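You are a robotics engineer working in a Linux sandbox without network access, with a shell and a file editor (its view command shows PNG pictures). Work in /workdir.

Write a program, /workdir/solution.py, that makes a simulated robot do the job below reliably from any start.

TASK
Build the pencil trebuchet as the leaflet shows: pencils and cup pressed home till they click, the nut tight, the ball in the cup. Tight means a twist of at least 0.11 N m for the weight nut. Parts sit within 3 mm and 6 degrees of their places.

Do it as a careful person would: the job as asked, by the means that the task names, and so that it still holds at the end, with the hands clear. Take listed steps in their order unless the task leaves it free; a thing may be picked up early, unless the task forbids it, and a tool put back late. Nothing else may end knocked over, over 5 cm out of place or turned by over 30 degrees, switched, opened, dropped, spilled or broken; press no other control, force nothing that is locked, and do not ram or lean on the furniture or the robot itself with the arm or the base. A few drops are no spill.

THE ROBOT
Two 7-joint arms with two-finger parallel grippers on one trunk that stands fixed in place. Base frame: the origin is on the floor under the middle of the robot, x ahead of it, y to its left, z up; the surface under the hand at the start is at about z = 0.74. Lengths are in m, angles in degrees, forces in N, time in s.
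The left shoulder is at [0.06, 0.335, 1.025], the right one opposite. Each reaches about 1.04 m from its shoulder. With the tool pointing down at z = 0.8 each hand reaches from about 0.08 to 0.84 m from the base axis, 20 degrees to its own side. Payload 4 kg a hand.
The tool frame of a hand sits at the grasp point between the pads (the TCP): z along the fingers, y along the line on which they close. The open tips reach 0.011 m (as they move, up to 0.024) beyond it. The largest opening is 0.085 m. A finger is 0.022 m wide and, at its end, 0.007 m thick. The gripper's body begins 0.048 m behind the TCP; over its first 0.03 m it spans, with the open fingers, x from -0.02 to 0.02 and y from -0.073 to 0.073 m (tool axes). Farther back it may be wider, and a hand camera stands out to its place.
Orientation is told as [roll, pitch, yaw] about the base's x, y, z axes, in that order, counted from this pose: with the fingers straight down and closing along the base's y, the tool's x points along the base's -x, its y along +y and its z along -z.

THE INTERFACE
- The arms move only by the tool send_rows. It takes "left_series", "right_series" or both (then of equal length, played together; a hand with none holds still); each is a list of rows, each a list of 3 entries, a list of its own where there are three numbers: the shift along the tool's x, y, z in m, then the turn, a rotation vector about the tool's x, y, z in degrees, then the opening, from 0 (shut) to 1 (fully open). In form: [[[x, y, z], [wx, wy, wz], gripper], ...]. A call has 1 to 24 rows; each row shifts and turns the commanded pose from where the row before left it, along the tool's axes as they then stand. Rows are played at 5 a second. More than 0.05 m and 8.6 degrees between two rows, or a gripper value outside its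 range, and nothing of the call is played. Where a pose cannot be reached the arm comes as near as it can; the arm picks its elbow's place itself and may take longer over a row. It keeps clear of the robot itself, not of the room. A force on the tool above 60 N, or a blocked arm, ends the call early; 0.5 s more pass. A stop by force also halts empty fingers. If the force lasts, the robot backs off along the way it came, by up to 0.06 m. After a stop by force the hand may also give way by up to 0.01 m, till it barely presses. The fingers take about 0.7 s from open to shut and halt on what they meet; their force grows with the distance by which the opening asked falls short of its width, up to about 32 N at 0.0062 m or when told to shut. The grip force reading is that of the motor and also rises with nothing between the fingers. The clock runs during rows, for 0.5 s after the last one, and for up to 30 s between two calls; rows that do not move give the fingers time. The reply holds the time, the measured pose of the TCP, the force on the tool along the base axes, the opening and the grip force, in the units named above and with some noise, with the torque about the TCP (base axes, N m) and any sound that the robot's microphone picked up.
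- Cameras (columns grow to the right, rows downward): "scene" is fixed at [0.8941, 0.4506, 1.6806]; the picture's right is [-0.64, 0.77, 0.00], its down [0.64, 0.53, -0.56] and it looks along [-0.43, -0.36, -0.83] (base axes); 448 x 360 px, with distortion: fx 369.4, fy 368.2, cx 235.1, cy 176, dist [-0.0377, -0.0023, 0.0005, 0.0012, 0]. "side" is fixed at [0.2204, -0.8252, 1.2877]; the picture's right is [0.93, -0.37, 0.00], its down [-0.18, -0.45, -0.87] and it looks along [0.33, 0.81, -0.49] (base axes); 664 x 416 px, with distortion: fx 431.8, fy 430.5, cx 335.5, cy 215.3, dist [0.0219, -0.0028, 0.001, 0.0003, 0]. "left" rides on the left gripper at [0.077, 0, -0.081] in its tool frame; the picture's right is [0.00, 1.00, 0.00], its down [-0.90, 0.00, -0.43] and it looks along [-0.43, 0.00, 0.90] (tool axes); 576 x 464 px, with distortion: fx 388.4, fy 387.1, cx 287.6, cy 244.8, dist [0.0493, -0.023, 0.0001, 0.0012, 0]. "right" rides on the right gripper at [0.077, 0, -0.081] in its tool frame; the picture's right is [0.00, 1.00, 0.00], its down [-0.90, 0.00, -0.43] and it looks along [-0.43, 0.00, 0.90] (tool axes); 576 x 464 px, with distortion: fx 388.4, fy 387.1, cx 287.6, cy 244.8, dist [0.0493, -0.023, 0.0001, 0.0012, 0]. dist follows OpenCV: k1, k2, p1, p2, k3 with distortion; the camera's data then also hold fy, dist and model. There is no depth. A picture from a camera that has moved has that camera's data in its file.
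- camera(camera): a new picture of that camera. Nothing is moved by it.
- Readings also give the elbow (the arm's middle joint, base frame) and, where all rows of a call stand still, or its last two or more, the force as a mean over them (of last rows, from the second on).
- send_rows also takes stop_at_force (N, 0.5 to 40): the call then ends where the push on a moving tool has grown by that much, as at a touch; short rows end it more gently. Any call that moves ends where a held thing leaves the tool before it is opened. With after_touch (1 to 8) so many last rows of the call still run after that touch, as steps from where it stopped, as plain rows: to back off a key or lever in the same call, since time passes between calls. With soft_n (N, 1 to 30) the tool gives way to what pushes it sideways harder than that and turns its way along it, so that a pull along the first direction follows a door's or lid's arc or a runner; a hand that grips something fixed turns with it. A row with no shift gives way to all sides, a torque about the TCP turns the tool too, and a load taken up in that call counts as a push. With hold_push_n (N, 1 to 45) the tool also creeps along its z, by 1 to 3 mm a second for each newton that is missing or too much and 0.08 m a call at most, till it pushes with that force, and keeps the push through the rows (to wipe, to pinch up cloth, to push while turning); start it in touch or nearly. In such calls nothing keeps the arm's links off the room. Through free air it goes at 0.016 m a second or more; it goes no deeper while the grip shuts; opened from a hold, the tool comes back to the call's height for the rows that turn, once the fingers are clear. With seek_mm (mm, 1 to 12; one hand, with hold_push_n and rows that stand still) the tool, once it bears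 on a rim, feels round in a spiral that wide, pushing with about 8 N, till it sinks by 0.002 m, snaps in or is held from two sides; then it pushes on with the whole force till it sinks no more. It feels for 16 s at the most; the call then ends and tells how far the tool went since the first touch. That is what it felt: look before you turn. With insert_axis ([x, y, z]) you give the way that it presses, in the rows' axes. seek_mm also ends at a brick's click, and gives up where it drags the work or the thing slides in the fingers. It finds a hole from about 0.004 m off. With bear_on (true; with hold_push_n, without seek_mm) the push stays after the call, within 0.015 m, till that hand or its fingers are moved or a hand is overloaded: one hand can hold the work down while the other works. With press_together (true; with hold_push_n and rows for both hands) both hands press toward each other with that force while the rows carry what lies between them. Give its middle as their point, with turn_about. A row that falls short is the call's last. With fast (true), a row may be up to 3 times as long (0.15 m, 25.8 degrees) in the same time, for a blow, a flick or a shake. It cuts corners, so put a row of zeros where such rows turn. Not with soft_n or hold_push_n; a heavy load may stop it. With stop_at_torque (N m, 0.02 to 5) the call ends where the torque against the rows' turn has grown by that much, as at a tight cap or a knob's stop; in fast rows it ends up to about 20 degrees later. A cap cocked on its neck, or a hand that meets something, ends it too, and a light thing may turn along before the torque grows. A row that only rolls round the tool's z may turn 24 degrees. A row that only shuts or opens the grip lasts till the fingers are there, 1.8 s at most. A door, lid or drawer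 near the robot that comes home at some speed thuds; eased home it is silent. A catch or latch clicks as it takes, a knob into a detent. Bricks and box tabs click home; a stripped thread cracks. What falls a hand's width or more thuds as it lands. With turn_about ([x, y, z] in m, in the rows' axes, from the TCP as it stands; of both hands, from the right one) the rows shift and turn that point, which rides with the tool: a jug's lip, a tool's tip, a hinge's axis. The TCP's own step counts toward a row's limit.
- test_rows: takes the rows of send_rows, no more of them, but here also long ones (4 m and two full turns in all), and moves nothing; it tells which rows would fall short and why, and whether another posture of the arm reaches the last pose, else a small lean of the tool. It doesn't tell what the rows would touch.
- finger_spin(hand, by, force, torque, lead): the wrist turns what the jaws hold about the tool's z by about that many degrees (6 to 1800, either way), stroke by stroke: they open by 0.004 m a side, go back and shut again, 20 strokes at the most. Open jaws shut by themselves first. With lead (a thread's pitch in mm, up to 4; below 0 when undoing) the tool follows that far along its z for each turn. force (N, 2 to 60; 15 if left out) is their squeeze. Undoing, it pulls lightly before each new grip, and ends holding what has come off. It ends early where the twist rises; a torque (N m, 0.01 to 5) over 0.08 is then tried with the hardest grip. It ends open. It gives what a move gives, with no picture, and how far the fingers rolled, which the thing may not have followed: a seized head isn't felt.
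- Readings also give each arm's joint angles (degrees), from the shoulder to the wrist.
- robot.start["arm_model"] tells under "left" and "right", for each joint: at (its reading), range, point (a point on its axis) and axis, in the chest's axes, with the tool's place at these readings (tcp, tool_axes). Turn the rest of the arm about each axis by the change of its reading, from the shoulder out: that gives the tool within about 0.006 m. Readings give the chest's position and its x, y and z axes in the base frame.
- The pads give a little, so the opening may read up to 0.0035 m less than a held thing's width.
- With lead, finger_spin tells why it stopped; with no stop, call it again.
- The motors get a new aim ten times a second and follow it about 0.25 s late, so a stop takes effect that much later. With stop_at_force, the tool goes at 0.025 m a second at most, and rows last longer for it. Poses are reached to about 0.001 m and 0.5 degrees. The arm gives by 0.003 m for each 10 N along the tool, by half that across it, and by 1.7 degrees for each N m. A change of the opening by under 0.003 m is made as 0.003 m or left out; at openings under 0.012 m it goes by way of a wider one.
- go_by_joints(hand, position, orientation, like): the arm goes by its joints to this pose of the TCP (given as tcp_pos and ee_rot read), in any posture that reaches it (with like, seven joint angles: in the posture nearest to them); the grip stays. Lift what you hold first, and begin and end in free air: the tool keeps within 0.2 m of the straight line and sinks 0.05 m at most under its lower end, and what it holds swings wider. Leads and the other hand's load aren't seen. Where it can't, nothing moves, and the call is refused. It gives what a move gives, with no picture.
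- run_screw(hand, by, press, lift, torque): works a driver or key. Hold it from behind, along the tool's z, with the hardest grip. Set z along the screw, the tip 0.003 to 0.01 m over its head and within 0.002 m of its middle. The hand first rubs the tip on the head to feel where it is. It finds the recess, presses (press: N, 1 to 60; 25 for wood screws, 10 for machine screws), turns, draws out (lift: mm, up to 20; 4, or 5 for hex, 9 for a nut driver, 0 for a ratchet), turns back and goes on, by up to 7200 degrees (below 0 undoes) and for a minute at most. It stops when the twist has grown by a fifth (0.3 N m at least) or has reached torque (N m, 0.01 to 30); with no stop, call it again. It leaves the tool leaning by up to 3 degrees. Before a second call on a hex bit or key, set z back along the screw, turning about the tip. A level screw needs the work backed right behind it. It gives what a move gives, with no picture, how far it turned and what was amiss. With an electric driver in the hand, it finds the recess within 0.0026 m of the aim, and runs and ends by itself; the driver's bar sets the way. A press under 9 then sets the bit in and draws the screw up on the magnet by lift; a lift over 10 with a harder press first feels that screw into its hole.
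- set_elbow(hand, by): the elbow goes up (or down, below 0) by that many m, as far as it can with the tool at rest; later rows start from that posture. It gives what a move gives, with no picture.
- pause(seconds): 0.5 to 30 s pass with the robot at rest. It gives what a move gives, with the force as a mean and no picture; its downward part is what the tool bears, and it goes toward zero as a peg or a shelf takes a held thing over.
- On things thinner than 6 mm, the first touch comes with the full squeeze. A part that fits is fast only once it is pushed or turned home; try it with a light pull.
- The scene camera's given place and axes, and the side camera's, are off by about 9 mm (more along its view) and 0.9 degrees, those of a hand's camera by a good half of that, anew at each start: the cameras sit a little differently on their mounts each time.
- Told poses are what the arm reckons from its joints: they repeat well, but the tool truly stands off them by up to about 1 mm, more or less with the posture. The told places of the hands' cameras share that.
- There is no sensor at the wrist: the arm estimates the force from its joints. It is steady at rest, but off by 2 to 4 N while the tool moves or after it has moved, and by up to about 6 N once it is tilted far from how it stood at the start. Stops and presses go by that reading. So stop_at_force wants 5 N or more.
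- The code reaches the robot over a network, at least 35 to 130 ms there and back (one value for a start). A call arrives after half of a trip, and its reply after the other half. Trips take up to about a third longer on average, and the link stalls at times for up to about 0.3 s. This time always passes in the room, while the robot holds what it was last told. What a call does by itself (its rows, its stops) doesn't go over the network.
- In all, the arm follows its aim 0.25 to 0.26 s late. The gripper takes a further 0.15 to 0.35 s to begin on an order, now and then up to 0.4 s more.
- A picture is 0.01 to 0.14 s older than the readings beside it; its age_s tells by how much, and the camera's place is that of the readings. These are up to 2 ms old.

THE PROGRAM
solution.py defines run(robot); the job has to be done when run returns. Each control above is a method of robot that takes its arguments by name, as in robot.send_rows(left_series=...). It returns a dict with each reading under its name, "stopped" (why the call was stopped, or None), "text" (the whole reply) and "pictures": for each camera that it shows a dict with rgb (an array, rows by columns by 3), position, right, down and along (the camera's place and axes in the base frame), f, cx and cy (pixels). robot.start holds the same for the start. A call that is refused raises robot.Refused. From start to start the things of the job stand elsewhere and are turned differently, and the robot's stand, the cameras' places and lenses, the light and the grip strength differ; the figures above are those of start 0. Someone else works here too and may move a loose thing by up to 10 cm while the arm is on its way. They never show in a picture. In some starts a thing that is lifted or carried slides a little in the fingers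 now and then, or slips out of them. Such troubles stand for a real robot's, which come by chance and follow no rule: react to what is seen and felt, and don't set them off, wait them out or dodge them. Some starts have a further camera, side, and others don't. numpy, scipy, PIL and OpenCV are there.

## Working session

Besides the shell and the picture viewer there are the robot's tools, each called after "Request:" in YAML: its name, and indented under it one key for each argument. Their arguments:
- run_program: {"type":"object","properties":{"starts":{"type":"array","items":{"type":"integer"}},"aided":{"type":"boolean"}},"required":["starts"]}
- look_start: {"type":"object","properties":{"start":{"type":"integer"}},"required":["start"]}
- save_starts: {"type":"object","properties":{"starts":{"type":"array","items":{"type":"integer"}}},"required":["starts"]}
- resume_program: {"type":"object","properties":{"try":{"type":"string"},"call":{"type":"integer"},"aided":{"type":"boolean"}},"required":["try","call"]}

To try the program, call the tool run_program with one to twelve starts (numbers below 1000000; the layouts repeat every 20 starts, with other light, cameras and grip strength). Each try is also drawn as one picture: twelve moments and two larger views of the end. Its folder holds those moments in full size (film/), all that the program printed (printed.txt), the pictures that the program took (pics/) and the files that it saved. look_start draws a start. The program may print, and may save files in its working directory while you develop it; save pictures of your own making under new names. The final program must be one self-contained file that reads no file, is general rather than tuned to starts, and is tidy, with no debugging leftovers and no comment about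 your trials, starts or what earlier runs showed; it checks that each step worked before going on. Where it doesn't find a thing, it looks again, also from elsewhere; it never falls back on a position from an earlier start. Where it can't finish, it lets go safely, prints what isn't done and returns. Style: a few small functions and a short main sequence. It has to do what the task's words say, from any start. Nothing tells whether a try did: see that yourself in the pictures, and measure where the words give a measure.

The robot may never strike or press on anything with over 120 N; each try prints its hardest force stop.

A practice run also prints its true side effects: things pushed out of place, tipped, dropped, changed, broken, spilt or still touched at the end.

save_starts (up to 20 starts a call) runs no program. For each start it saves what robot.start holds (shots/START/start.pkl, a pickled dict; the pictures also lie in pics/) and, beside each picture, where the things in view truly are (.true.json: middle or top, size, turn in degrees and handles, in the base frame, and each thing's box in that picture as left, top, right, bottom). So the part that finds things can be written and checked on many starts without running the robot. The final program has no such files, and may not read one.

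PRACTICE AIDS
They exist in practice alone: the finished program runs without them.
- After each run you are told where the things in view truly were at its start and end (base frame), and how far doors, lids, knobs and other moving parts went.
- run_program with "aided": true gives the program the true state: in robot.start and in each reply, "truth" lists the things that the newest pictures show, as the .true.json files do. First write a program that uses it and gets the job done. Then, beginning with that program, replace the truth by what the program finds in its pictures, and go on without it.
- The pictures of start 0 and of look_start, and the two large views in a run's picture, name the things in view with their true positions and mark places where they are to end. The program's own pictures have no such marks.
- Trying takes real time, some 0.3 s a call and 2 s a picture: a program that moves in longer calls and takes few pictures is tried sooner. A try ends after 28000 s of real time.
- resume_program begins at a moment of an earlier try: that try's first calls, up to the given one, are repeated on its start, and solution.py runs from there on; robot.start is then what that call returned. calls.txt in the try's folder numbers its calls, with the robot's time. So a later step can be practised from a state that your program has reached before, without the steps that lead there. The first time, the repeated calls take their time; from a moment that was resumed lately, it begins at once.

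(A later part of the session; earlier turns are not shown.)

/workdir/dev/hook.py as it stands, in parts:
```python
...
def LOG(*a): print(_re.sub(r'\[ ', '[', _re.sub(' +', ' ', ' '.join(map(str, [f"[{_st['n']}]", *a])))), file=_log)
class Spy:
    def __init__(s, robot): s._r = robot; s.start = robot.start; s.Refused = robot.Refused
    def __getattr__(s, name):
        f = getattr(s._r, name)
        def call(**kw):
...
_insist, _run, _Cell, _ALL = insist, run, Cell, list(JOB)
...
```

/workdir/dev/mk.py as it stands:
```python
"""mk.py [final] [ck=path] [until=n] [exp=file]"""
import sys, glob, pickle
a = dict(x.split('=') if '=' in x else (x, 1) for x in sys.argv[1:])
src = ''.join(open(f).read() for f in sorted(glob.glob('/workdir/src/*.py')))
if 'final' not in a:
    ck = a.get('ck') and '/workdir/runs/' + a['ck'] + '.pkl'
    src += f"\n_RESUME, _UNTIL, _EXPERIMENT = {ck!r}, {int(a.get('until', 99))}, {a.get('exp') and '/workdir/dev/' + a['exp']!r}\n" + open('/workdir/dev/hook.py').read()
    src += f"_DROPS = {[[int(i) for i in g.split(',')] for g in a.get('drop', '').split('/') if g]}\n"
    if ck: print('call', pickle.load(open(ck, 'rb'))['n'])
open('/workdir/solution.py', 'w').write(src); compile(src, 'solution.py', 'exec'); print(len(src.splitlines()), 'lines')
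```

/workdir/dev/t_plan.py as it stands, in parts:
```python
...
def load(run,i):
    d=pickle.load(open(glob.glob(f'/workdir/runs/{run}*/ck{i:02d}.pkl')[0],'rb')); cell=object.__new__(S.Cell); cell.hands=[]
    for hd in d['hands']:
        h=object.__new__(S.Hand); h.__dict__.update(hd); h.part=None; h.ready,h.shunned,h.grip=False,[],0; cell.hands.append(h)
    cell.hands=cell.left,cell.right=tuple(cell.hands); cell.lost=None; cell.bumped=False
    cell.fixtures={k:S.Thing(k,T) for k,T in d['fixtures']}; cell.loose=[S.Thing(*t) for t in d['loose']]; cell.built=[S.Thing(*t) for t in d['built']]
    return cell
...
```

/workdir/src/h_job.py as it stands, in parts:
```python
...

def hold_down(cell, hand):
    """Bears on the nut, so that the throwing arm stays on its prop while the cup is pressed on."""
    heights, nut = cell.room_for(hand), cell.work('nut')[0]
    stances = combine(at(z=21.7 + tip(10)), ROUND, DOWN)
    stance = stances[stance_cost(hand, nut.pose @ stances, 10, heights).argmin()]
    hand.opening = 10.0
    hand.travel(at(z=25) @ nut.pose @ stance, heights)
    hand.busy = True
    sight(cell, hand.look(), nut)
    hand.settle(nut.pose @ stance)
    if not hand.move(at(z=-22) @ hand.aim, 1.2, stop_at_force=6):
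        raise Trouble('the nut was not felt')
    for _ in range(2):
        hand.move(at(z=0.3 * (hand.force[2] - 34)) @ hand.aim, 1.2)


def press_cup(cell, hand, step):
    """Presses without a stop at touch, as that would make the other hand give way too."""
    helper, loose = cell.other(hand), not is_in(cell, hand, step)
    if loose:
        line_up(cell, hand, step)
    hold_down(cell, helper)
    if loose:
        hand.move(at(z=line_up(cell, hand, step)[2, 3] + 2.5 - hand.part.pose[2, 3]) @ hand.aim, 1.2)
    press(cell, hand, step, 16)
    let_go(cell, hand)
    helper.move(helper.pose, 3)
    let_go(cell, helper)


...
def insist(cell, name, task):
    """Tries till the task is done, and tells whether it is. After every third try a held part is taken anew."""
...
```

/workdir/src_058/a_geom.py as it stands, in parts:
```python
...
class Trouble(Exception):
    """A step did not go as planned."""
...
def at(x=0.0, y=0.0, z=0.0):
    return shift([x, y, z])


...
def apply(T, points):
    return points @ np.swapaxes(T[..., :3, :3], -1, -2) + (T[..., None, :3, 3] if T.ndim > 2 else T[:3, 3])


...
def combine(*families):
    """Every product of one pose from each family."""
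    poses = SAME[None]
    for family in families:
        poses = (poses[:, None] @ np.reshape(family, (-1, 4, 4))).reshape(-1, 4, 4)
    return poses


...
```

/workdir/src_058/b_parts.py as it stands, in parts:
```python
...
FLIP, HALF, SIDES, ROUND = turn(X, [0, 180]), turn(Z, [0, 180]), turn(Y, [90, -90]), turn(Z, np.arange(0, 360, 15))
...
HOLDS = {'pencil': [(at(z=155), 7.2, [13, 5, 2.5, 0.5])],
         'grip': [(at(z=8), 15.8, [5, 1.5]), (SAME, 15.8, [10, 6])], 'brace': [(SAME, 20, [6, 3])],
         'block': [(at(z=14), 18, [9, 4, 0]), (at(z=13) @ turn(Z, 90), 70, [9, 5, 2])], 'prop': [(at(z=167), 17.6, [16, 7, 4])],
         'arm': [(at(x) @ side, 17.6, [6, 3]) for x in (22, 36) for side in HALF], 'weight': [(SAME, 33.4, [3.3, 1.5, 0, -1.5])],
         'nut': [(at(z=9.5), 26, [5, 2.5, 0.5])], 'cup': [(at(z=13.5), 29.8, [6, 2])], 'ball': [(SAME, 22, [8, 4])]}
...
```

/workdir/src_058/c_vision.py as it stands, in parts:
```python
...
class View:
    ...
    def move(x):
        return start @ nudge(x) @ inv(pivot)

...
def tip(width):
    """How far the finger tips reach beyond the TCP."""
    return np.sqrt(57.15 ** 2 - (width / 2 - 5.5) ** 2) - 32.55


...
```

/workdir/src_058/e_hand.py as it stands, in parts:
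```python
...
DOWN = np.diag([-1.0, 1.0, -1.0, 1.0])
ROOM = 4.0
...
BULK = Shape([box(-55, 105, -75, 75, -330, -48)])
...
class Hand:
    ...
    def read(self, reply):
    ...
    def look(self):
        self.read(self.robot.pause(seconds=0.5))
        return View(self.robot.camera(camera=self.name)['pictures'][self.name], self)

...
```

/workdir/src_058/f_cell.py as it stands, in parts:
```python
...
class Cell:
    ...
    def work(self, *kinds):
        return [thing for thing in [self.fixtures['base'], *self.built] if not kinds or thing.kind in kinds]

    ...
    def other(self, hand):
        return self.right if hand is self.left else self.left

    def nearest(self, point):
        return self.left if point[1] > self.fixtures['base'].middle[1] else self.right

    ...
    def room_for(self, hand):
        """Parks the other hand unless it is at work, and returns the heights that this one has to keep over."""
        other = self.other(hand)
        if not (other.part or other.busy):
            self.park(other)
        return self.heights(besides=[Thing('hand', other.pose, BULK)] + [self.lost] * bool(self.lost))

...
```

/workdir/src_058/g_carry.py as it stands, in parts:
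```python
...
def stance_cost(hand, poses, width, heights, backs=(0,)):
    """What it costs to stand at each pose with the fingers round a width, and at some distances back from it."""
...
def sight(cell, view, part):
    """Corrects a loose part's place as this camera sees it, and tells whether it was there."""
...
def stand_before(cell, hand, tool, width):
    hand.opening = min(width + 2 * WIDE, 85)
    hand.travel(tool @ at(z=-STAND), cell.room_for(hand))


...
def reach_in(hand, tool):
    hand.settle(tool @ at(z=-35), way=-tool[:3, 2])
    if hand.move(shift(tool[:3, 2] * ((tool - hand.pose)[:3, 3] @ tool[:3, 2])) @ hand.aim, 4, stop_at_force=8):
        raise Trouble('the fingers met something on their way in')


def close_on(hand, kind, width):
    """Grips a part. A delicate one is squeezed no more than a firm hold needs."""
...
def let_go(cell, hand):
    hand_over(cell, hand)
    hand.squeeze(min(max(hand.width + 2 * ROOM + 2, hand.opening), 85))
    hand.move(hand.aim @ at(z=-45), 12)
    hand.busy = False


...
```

View /tmp/s3.png

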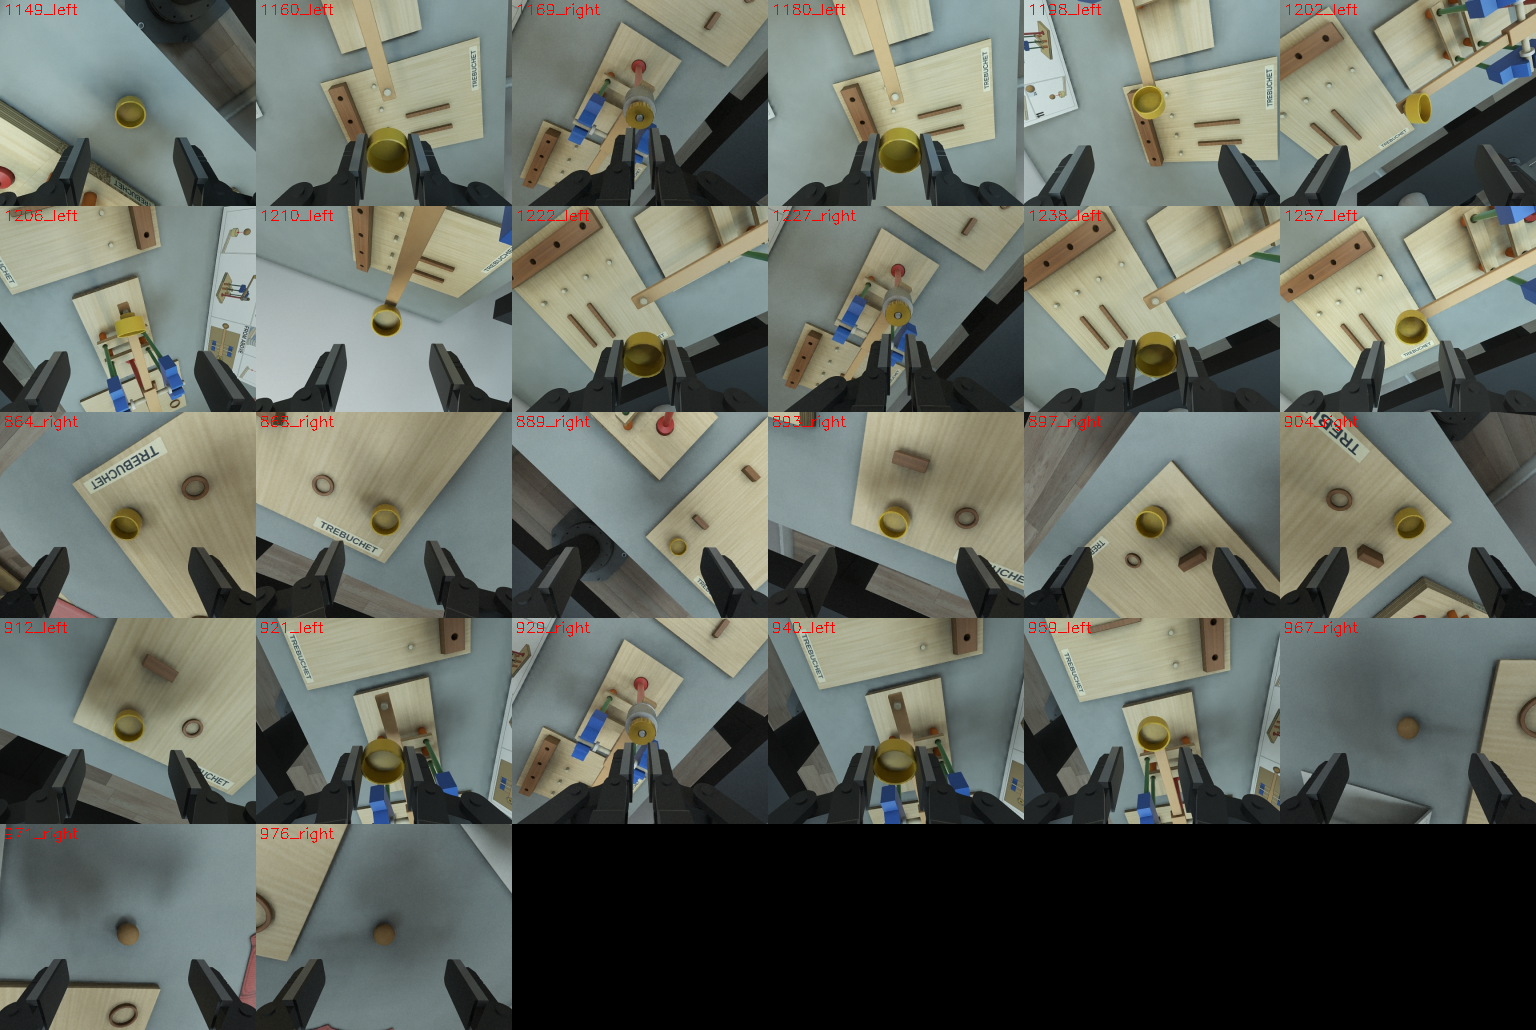

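```bash
cd /workdir/runs; cat > /workdir/dev/chat.py <<'E'
import sys, glob, re
for d in sorted(sum((glob.glob(f'/workdir/runs/{p}*') for p in sys.argv[1:]), [])):
    try: L = open(d + '/log.txt').read().split('===== step 18')[1].split('===== step')[0].split('\n')
    except Exception: continue
    rows = [re.findall(r'F\[([^\]]*)\] w([\d.]+) g([\d.]+)', l) for l in L]
    rows = [r for r in rows if len(r) == 2 and float(r[1][0].split()[2]) > 12]
    if rows: print(d[14:], 'n', len(rows), 'helper w %.1f..%.1f' % (min(float(r[1][1]) for r in rows), max(float(r[1][1]) for r in rows)), 'g %.1f..%.1f' % (min(float(r[1][2]) for r in rows), max(float(r[1][2]) for r in rows)),
       'F %.0f..%.0f' % (min(float(r[1][0].split()[2]) for r in rows), max(float(r[1][0].split()[2]) for r in rows)), 'cupF max %.1f' % max(float(r[0][0].split()[2]) for r in rows), 'snap' * any('snap' in l for l in L))
E
python3 /workdir/dev/chat.py 054 056 058 060; awk '/===== step 18/{p=1} /===== step 19/{p=0} p' 058_start50006/log.txt | tail -42 | cut -c1-250
```

```text
054_start30003 n 12 helper w 9.7..9.9 g 0.0..0.9 F 16..25 cupF max 5.9 snap
054_start30104 n 12 helper w 10.4..10.8 g 0.1..1.5 F 23..26 cupF max 3.9 snap
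054_start30205 n 11 helper w 9.9..10.9 g 0.0..1.1 F 24..30 cupF max 8.4 snap
054_start30306 n 12 helper w 9.9..10.9 g 0.0..1.8 F 18..38 cupF max 8.5 snap
054_start30407 n 11 helper w 5.5..11.3 g 0.0..3.8 F 20..22 cupF max 10.5 snap
054_start30508 n 14 helper w 10.0..10.8 g 0.0..0.9 F 23..27 cupF max 6.8 snap
054_start30609 n 10 helper w 10.0..10.4 g 0.0..1.4 F 19..30 cupF max 5.9 snap
054_start30811 n 16 helper w 10.0..10.4 g 0.0..1.4 F 22..27 cupF max 6.6 snap
054_start30912 n 16 helper w 9.5..10.4 g 0.1..0.7 F 13..38 cupF max 7.7 snap
054_start31016 n 14 helper w 10.3..10.6 g 0.0..1.6 F 19..26 cupF max 8.3 snap
054_start31118 n 14 helper w 10.4..10.4 g 0.1..1.0 F 22..24 cupF max 6.4 snap
056_start40000 n 15 helper w 9.9..9.9 g 0.1..1.1 F 18..25 cupF max 6.0 snap
056_start40101 n 14 helper w 9.9..10.8 g 0.0..1.0 F 23..26 cupF max 5.2 snap
056_start40303 n 15 helper w 10.4..10.8 g 0.0..1.3 F 18..22 cupF max 6.6 snap
056_start40404 n 13 helper w 10.1..10.4 g 0.0..1.0 F 20..25 cupF max 5.4 snap
056_start40505 n 11 helper w 10.1..10.5 g 0.0..1.0 F 22..26 cupF max 8.2 snap
056_start40607 n 13 helper w 9.2..9.9 g 0.0..2.0 F 21..24 cupF max 8.9 snap
056_start40709 n 12 helper w 9.1..9.5 g 0.1..1.3 F 25..32 cupF max 6.2 snap
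056_start40813 n 14 helper w 9.2..10.5 g 0.0..2.8 F 20..23 cupF max 5.8 snap
056_start40914 n 14 helper w 10.0..10.8 g 0.0..1.0 F 19..26 cupF max 7.9 snap
056_start41015 n 13 helper w 9.2..10.0 g 0.0..2.6 F 19..25 cupF max 7.1 snap
056_start41117 n 17 helper w 10.1..10.5 g 0.4..1.3 F 24..29 cupF max 9.9 snap
058_start50006 n 14 helper w 9.6..10.9 g 0.0..1.0 F 15..26 cupF max 5.9 snap
058_start50108 n 19 helper w 8.5..19.5 g 0.1..6.5 F 22..26 cupF max 6.7 snap
058_start50210 n 19 helper w 9.6..10.3 g 0.0..2.3 F 17..26 cupF max 6.3 snap
058_start50311 n 12 helper w 10.4..10.8 g 0.0..1.4 F 22..24 cupF max 7.2 snap
058_start50412 n 13 helper w 9.9..10.3 g 0.2..1.1 F 22..30 cupF max 9.0 snap
058_start50516 n 12 helper w 10.4..10.7 g 0.0..0.7 F 20..23 cupF max 5.3 snap
058_start50618 n 12 helper w 9.5..9.5 g 0.0..1.5 F 22..25 cupF max 4.7 snap
058_start50719 n 15 helper w 10.4..10.8 g 0.0..1.2 F 23..30 cupF max 8.5 snap
058_start50800 n 14 helper w 10.0..10.3 g 0.0..1.1 F 20..23 cupF max 5.0 snap
058_start50902 n 13 helper w 10.0..10.8 g 0.1..1.5 F 24..28 cupF max 9.2 snap
058_start51003 n 13 helper w 9.5..10.0 g 0.1..0.8 F 17..24 cupF max 7.5 snap
058_start51109 n 12 helper w 9.9..10.4 g 0.0..1.1 F 25..28 cupF max 3.3 snap
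060_start60001 n 13 helper w 9.7..10.5 g 0.0..0.8 F 19..25 cupF max 6.3 snap
060_start60413 n 12 helper w 5.6..10.8 g 0.0..2.8 F 20..24 cupF max 6.4 snap
060_start60615 n 13 helper w 10.0..10.4 g 0.0..0.9 F 23..26 cupF max 7.8 snap
[872] send l4 [423. -43.9 806.3] r[-0.3 -0.1 74.8] F[0.8 -2.7 -1.1] w38.1 g0.1 | 
[873] send l9 force=8 [422. -43.3 771.6] r[-0.2 -0.1 74.8] F[-0.2 0.5 0.9] w38.1 g0.1 | 
[874] send l1 [422.6 -44.2 771.5] r[-0.2 -0.1 74.3] F[-1. -1. 0.1] w30.1 g17.8 | 
[875] send l1 [422.6 -44.2 771.5] r[-0.2 -0.1 74.3] F[-1. -1.2 0. ] w30.1 g17.9 | 
[877] send l19 [543.1 245.9 994.5] r[-0.5 -0.2 111.3] F[-0.1 -1.4 -1.4] w30.1 g17.8 q[13 27 5 81 -2 72 61] | 
[879] follow 0879_l cup 1 merit 0.77 at [543. 245.9 973.1] d [0. -0. 0.1] rot [-0.1 0.1 0. ] 
[879] locate 0879_l arm 1 merit 0.63 at [565.4 103.7 956. ] d [-1.1 0.5 0. ] rot [0. -0. -0.3] 
[880] send l6 [553. 219.9 973.9] r[-0.4 -0.2 111.3] F[1.4 -1.5 -1. ] w30.1 g18.3 | 
[881] send l4 [552.7 217.6 974.9] r[-0.5 -0.2 111.3] F[-1.2 -1. -1.6] w30.1 g17.3 | 
[882] send l4 [552.3 218. 974.1] r[-0.5 -0.3 111.3] F[0.8 -1.1 -1. ] w30.1 g18.0 | 
[883] send l4 [552.4 217.9 974. ] r[-0.5 -0.2 111.3] F[-0.8 -0.6 0.2] w30.1 g17.7 | 
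[885] send r20 [578. 0.9 1041.4] r[-0.1 -0.2 126.1] F[-1.2 -0.3 -1.3] w9.6 g0.0 q[39 46 20 39 -14 97 -80] | 
[887] locate 0887_r nut 1 merit 0.63 at [578.5 0.5 975.6] d [1.4 -0.1 0. ] rot [-0. -0. -0.1] 
[888] send r5 [579.1 0.8 1015.3] r[-0.1 -0.2 126.1] F[-1.6 -0.2 -1.6] w9.6 g0.2 | 
[889] send r4 [579. 0.3 1014.8] r[-0.1 -0.2 126.1] F[0.1 0.7 -1. ] w9.6 g0.1 | 
[890] send r4 [578.3 0.9 1015. ] r[-0.1 -0.2 126.1] F[-1. 0.2 -1.2] w9.6 g0.1 | 
[891] send r4 [579. 0.2 1015.3] r[-0.1 -0.2 126.1] F[0.1 -0.3 0. ] w9.6 g0.1 | 
[892] send r19 force=6 [579.1 0.2 1006.8] r[-0.1 -0.2 126.1] F[-1.7 -0.7 0.2] w9.6 g0.1 | stopped in row 12 (right hand): ; 
[893] send r9 [579.6 0.3 1006.6] r[-0.5 -0.2 126.2] F[-2.2 -1. 12.4] w9.6 g0.7 | 
[894] send r6 [579.4 0.1 1006.6] r[-0.8 -0.2 126.2] F[-2.2 -0.6 19.6] w9.6 g0.2 | 
[896] send l4 [543.2 246.1 994.9] r[-0.5 -0.2 111.3] F[0.8 -1. -0.6] w30.1 g17.4 [580. 0.3 1006.3] r[-0.8 -0.2 126.2] F[-3. -1.2 21.2] w9.6 g0.0 | 
[898] follow 0898_l cup 1 merit 0.76 at [542.8 246.5 974. ] d [0. -0. 0.] rot [0. 0.1 -0. ] 
[898] locate 0898_l arm 1 merit 0.66 at [565.7 104.2 956. ] d [0.3 0.5 0. ] rot [0. 0. -0.1] 
[899] send l6 [553.5 220. 975.4] r[-0.5 -0.2 111.3] F[0.6 -1.8 0.8] w30.1 g17.4 [580.1 0.2 1006.2] r[-0.8 -0.2 126.1] F[-2.5 -1.1 20.9] w9.6 g0.3 | 
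[900] send l4 [553.1 218.7 974. ] r[-0.5 -0.2 111.3] F[0.6 -2.3 1.4] w30.1 g17.2 [580.3 0.5 1006.3] r[-0.8 -0.1 126.1] F[-1.9 -0.7 20.8] w9.6 g0.0 | 
[901] send l4 [552.2 218.4 973.7] r[-0.5 -0.2 111.3] F[-0.6 -3. 1.4] w30.1 g17.6 [580.3 0.5 1006.3] r[-0.8 -0.1 126.2] F[-1.9 -0.7 21. ] w9.6 g0.0 | 
[902] send l4 [553.6 218.4 973.5] r[-0.5 -0.2 111.3] F[0.1 -0.6 3.7] w30.1 g17.7 [580.4 0.4 1006.3] r[-0.8 -0.1 126.1] F[-2. -0.2 20.9] w9.6 g0.1 | 
[903] send l4 [553.3 218.6 970.4] r[-0.6 -0.2 111.3] F[-0.1 0.3 2.4] w30.1 g17.3 [580. 0.4 1006.2] r[-0.8 0. 126.2] F[-2.6 -1. 19. ] w9.9 g0.7 | 
[904] send l1 [553.6 218.7 970. ] r[-0.6 -0.1 111.3] F[1.8 -0.9 3.2] w30.1 g17.8 [580.2 0.1 1006.2] r[-1. 0.1 126.1] F[-2.1 -1.4 18.2] w9.9 g0.2 | 
[905] send l1 [554.2 218.7 968.6] r[-0.7 -0.1 111.3] F[-0.8 -2. 4.9] w30.1 g17.0 [580.9 0.6 1006.2] r[-1.2 0.2 126.1] F[-0.7 -0.8 17.4] w10.9 g1.0 | 
[906] send l1 [554.6 218.9 968.1] r[-0.7 -0.1 111.3] F[1.5 -1.9 5.9] w30.1 g18.3 [581.1 0.6 1006.2] r[-1.3 0.1 126.1] F[-1.6 -1.2 26.1] w10.4 g0.7 | 
[907] send l1 [554.3 218.6 966.9] r[-0.7 -0.1 111.4] F[0.9 -0.4 4.2] w30.1 g17.5 [580.9 0.4 1006.2] r[-1.2 0.1 126.1] F[1.4 0.4 14.9] w10.4 g0.1 | 
[908] send l1 [554.6 218.7 965.2] r[-0.7 -0.1 111.3] F[1. -0.5 4.1] w30.1 g18.4 [581.1 0.2 1006.2] r[-1.2 0. 126.1] F[2.2 -0.7 14.8] w10.4 g0.5 | heard: snap
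[909] send l1 [554.8 218.8 965.2] r[-0.6 -0.1 111.3] F[0.1 -2.8 1.4] w40.0 g0.1 [581. -0.2 1006. ] r[-1.2 -0.1 126. ] F[0.1 -1.7 18.3] w9.9 g0.0 | 
[910] send l1 [554.9 218.8 965.4] r[-0.6 -0.1 111.3] F[0.2 -2.7 1.2] w40.0 g0.1 [581. -0.2 1006. ] r[-1.2 -0.1 126. ] F[0.1 -1.7 18.4] w9.9 g0.0 | 
[911] send l4 [552.7 217.9 1008.5] r[-0.7 0. 111.3] F[-0.5 -1.9 -0.5] w40.0 g0.1 [581. -0.1 1006. ] r[-1.2 -0.1 126. ] F[0.2 -1.7 18.1] w9.9 g0.0 | 
[912] send r6 [581.1 0.1 1006.5] r[-0.6 0. 125.9] F[0.1 -0.4 -1.1] w9.6 g0.1 | 
[913] send r1 [581.1 0.1 1006.3] r[-0.6 0. 125.9] F[0.1 -0.3 0.1] w19.2 g0.0 | 
[914] send r1 [581.1 0.1 1006.3] r[-0.6 0. 125.9] F[-0.1 -0.4 0.3] w19.2 g0.0 | 
[915] send r4 [580.2 0.2 1051.2] r[-0.6 0. 126. ] F[-0.7 -0.7 -3.5] w19.5 g0.0 | 
[917] locate 0917_l arm 1 merit 0.53 at [570.1 105.7 956. ] d [4.4 1.5 -0. ] rot [-0. -0. -0.4] 
[917] locate 0917_l cup 1 merit 0.83 at [558.3 219.3 945.6] d [0.3 -1. 0.4] rot [0. -0. 0.] 
```

```bash
cd /workdir; cat > solution.py <<'E'
def run(robot):
    print(robot.start['text'])
E
cat dev/e_blk.py; python3 -c "
import pickle
for d in ('058_start50108','054_start30407','060_start60413'): print(d, pickle.load(open(f'/workdir/runs/{d}/ck18.pkl','rb'))['n'])"
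```

```text
def experiment(cell):
    _st['n'] = 484
    for h in cell.hands:
        h.read(h.robot.start); h.aim = h.pose; h.opening = h.width
    p = min([p for p in cell.loose if p.kind == 'block'], key=lambda p: p.middle[0]); cell.lose(p); p.pose = at(300, 150, 850)
    for name, task in _ALL[11:]:
        if not insist(cell, name, task): break
    insist(cell, 'clear', clear_hands)
058_start50108 822
054_start30407 826
060_start60413 915
```

Request:
resume_program:
  try: "059_start60001"
  call: 1211

```text
start 60001: the program ran to its end; ended at 1998 s after 0 calls; force stops 1, the hardest at 60 N; side effects: tb nut is still touched; tb cup is still touched; picture: runs/061_start60001/film.png
truly, at the start (base frame, m): trebuchet base middle [0.493, -0.014, 0.751], turned -90.0 degrees; pencil grip middle [0.609, 0.286, 0.748], turned 91.0 degrees; pencil grip middle [0.598, 0.114, 0.757], turned 41.0 degrees; pencil grip middle [0.525, 0.22, 0.766], turned -115.0 degrees; pencil grip middle [0.308, -0.055, 0.757], turned -62.0 degrees; cross brace middle [0.425, 0.302, 0.762], turned 1.0 degrees; bearing block middle [0.37, 0.069, 0.759], turned -39.0 degrees; cross brace middle [0.37, 0.301, 0.762], turned 1.0 degrees; bearing block middle [0.329, 0.396, 0.766], turned 73.0 degrees; red prop middle [0.56, -0.373, 0.835], turned -90.0 degrees; throwing arm middle [0.446, -0.243, 0.79], turned 0.0 degrees; steel weight middle [0.412, -0.207, 0.753], turned -123.0 degrees; steel weight middle [0.337, -0.468, 0.744], turned 100.0 degrees; steel weight middle [0.582, -0.468, 0.744], turned -12.0 degrees; cork ball middle [0.368, -0.143, 0.751], turned 58.0 degrees; green pencil middle [0.551, 0.351, 0.838], turned -89.0 degrees
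truly, at the end (base frame, m): trebuchet base middle [0.493, -0.013, 0.751], turned -90.0 degrees; pencil grip middle [0.534, -0.038, 0.779], turned -99.0 degrees; pencil grip middle [0.451, 0.011, 0.779], turned -8.0 degrees; pencil grip middle [0.451, -0.037, 0.779], turned -89.0 degrees; pencil grip middle [0.535, 0.01, 0.779], turned -32.0 degrees; cross brace middle [0.493, -0.038, 0.801], turned 90.0 degrees; bearing block middle [0.535, -0.013, 0.923], turned -90.0 degrees; cross brace middle [0.492, 0.011, 0.801], turned 89.0 degrees; bearing block middle [0.45, -0.013, 0.922], turned -90.0 degrees; red prop middle [0.492, -0.083, 0.841], turned -61.0 degrees; throwing arm middle [0.494, 0.022, 0.955], turned -90.0 degrees; steel weight middle [0.494, -0.082, 0.946], turned -110.0 degrees; steel weight middle [0.494, -0.082, 0.964], turned 158.0 degrees; steel weight middle [0.493, -0.082, 0.955], turned 15.0 degrees; cork ball middle [0.368, -0.143, 0.751], turned 58.0 degrees; green pencil middle [0.535, -0.038, 0.834], turned -135.0 degrees
t: 1997.9
left_tcp_pos: [0.4948, 0.1367, 0.9711]
left_ee_rot: [-0.8, 1.3, 104.6]
left_ft_force: [1.5, -2.0, 1.6]
left_torque: [0.22, 0.11, 0.06]
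left_grip_width: 0.03
left_grasp_force: 18.5
left_joint angles: [8.0, 27.5, -23.7, 87.4, 11.3, 66.1, 41.8]
left_elbow: [0.251, 0.3091, 1.3988]
right_tcp_pos: [0.4935, -0.0848, 1.0071]
right_ee_rot: [-1.4, 0.3, 119.0]
right_ft_force: [0.6, 2.5, 3.0]
right_torque: [-0.29, 0.13, 0.14]
right_grip_width: 0.01
right_grasp_force: 0.1
right_joint angles: [46.0, 27.5, 26.4, 79.9, -12.2, 74.0, -80.1]
right_elbow: [0.201, -0.1929, 1.3969]
left joints allow a turn about the tool's z of: [180.0, -280.0]
chest position: [0.0, 0.0, 1.0247]
chest axes: [[1.0, 0.0, 0.0001], [0.0, 1.0, 0.0], [-0.0001, 0.0, 1.0]]
stops so far: 1, the hardest at 60 N
```

```bash
cd /workdir/dev; python3 - <<'E'
p='/workdir/src/h_job.py'; s=open(p).read()
a=s.index('def hold_down'); b=s.index('def press_cup')
s=s[:a]+'''def hold_down(cell, hand):
    """Grips the weights under the nut and bears on them, so that the throwing arm stays on its prop while the cup is pressed on."""
    heights, nut, width = cell.room_for(hand), cell.work('nut')[0], HOLDS['weight'][0][1]
    stances = combine(ROUND, DOWN @ at(z=13 - tip(width)))
    stance = stances[stance_cost(hand, nut.pose @ stances, width, heights).argmin()]
    stand_before(cell, hand, nut.pose @ stance, width)
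    sight(cell, hand.look(), nut)
    hand.opening, hand.busy = width + 2 * ROOM, True
    reach_in(hand, nut.pose @ stance)
    close_on(hand, 'weight', width)
    for _ in range(3):
        hand.move(at(z=min(0.3 * (hand.force[2] - 28), 0)) @ hand.aim, 1.2)
    if hand.force[2] < 10:
        raise Trouble('the weights could not be held down')


'''+s[b:]
open(p,'w').write(s)
E
cat > e_hold.py <<'E'
def experiment(cell):
    insist(cell, *_ALL[19])
    for k in range(3):
        LOG('=== repeat', k)
        cup = cell.work('cup')[0]; hand = cell.nearest(cup.middle); helper = cell.other(hand)
        st = combine(ROUND, DOWN @ at(z=-8 - tip(30)))
        T = cup.pose @ st; T = T[np.argmin(stance_cost(hand, T, 30, cell.heights()) + 10 * (np.linalg.norm((apply(T, BULK.points) - cell.work('nut')[0].middle)[..., :2], axis=-1).min(1) < 100))]
        stand_before(cell, hand, T, 30); hand.busy = True
        hold_down(cell, helper)
        hand.opening = 38; reach_in(hand, T); close_on(hand, 'cup', 29.8)
        for _ in range(9):
            if hand.force[2] < 8: hand.move(at(z=-1.2) @ hand.aim, 1.2)
        let_go(cell, hand); helper.move(helper.pose, 3); let_go(cell, helper)
    for name, task in _ALL[20:]:
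        if not insist(cell, name, task): break
    insist(cell, 'clear', clear_hands)
E
sed -n '/def press_cup/,/^def centre/p' ../src/h_job.py; python3 mk.py ck=058_start50108/ck18 exp=e_hold.py
```

```text
def press_cup(cell, hand, step):
    """Presses without a stop at touch, as that would make the other hand give way too."""
    helper, loose = cell.other(hand), not is_in(cell, hand, step)
    if loose:
        line_up(cell, hand, step)
    hold_down(cell, helper)
    if loose:
        hand.move(at(z=line_up(cell, hand, step)[2, 3] + 2.5 - hand.part.pose[2, 3]) @ hand.aim, 1.2)
    press(cell, hand, step, 16)
    let_go(cell, hand)
    helper.move(helper.pose, 3)
    let_go(cell, helper)


def centre_arm(cell):
call 822
1708 lines
```

Request:
resume_program:
  try: "058_start50108"
  call: 822

```text
start 50108: the program ran to its end; ended at 1794 s after 278 calls; force stops 0; side effects: none; picture: runs/062_start50108/film.png
truly, at the start (base frame, m): trebuchet base middle [0.515, -0.022, 0.751], turned -87.0 degrees; pencil grip middle [0.545, 0.292, 0.766], turned 14.0 degrees; pencil grip middle [0.41, 0.101, 0.757], turned -106.0 degrees; pencil grip middle [0.641, -0.099, 0.757], turned -149.0 degrees; pencil grip middle [0.396, -0.079, 0.757], turned -51.0 degrees; cross brace middle [0.488, 0.278, 0.762], turned 0.0 degrees; bearing block middle [0.778, 0.213, 0.759], turned 3.0 degrees; cross brace middle [0.433, 0.278, 0.762], turned 0.0 degrees; bearing block middle [0.349, 0.058, 0.759], turned -87.0 degrees; red prop middle [0.61, -0.373, 0.835], turned -90.0 degrees; throwing arm middle [0.496, -0.243, 0.79], turned 0.0 degrees; steel weight middle [0.681, -0.17, 0.744], turned -91.0 degrees; steel weight middle [0.654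, -0.239, 0.752], turned -120.0 degrees; steel weight middle [0.763, -0.319, 0.744], turned 33.0 degrees; cork ball middle [0.388, -0.141, 0.751], turned 124.0 degrees; green pencil middle [0.615, 0.326, 0.838], turned -90.0 degrees
truly, at the end (base frame, m): trebuchet base middle [0.515, -0.022, 0.751], turned -87.0 degrees; pencil grip middle [0.558, -0.043, 0.779], turned -15.0 degrees; pencil grip middle [0.474, -0.048, 0.779], turned -90.0 degrees; pencil grip middle [0.472, 0.0, 0.779], turned -77.0 degrees; pencil grip middle [0.556, 0.005, 0.779], turned -31.0 degrees; cross brace middle [0.516, -0.045, 0.801], turned 93.0 degrees; bearing block middle [0.473, -0.024, 0.923], turned 94.0 degrees; cross brace middle [0.514, 0.003, 0.801], turned 93.0 degrees; bearing block middle [0.557, -0.019, 0.923], turned -86.0 degrees; red prop middle [0.519, -0.091, 0.841], turned -57.0 degrees; throwing arm middle [0.512, 0.013, 0.955], turned -86.0 degrees; steel weight middle [0.519, -0.091, 0.946], turned -84.0 degrees; steel weight middle [0.519, -0.091, 0.955], turned -102.0 degrees; steel weight middle [0.519, -0.091, 0.964], turned 57.0 degrees; cork ball middle [0.505, 0.126, 0.955], turned 77.0 degrees; green pencil middle [0.558, -0.043, 0.834], turned -132.0 degrees
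step 21 calls 1100 t 1793.9 cpu 13
```

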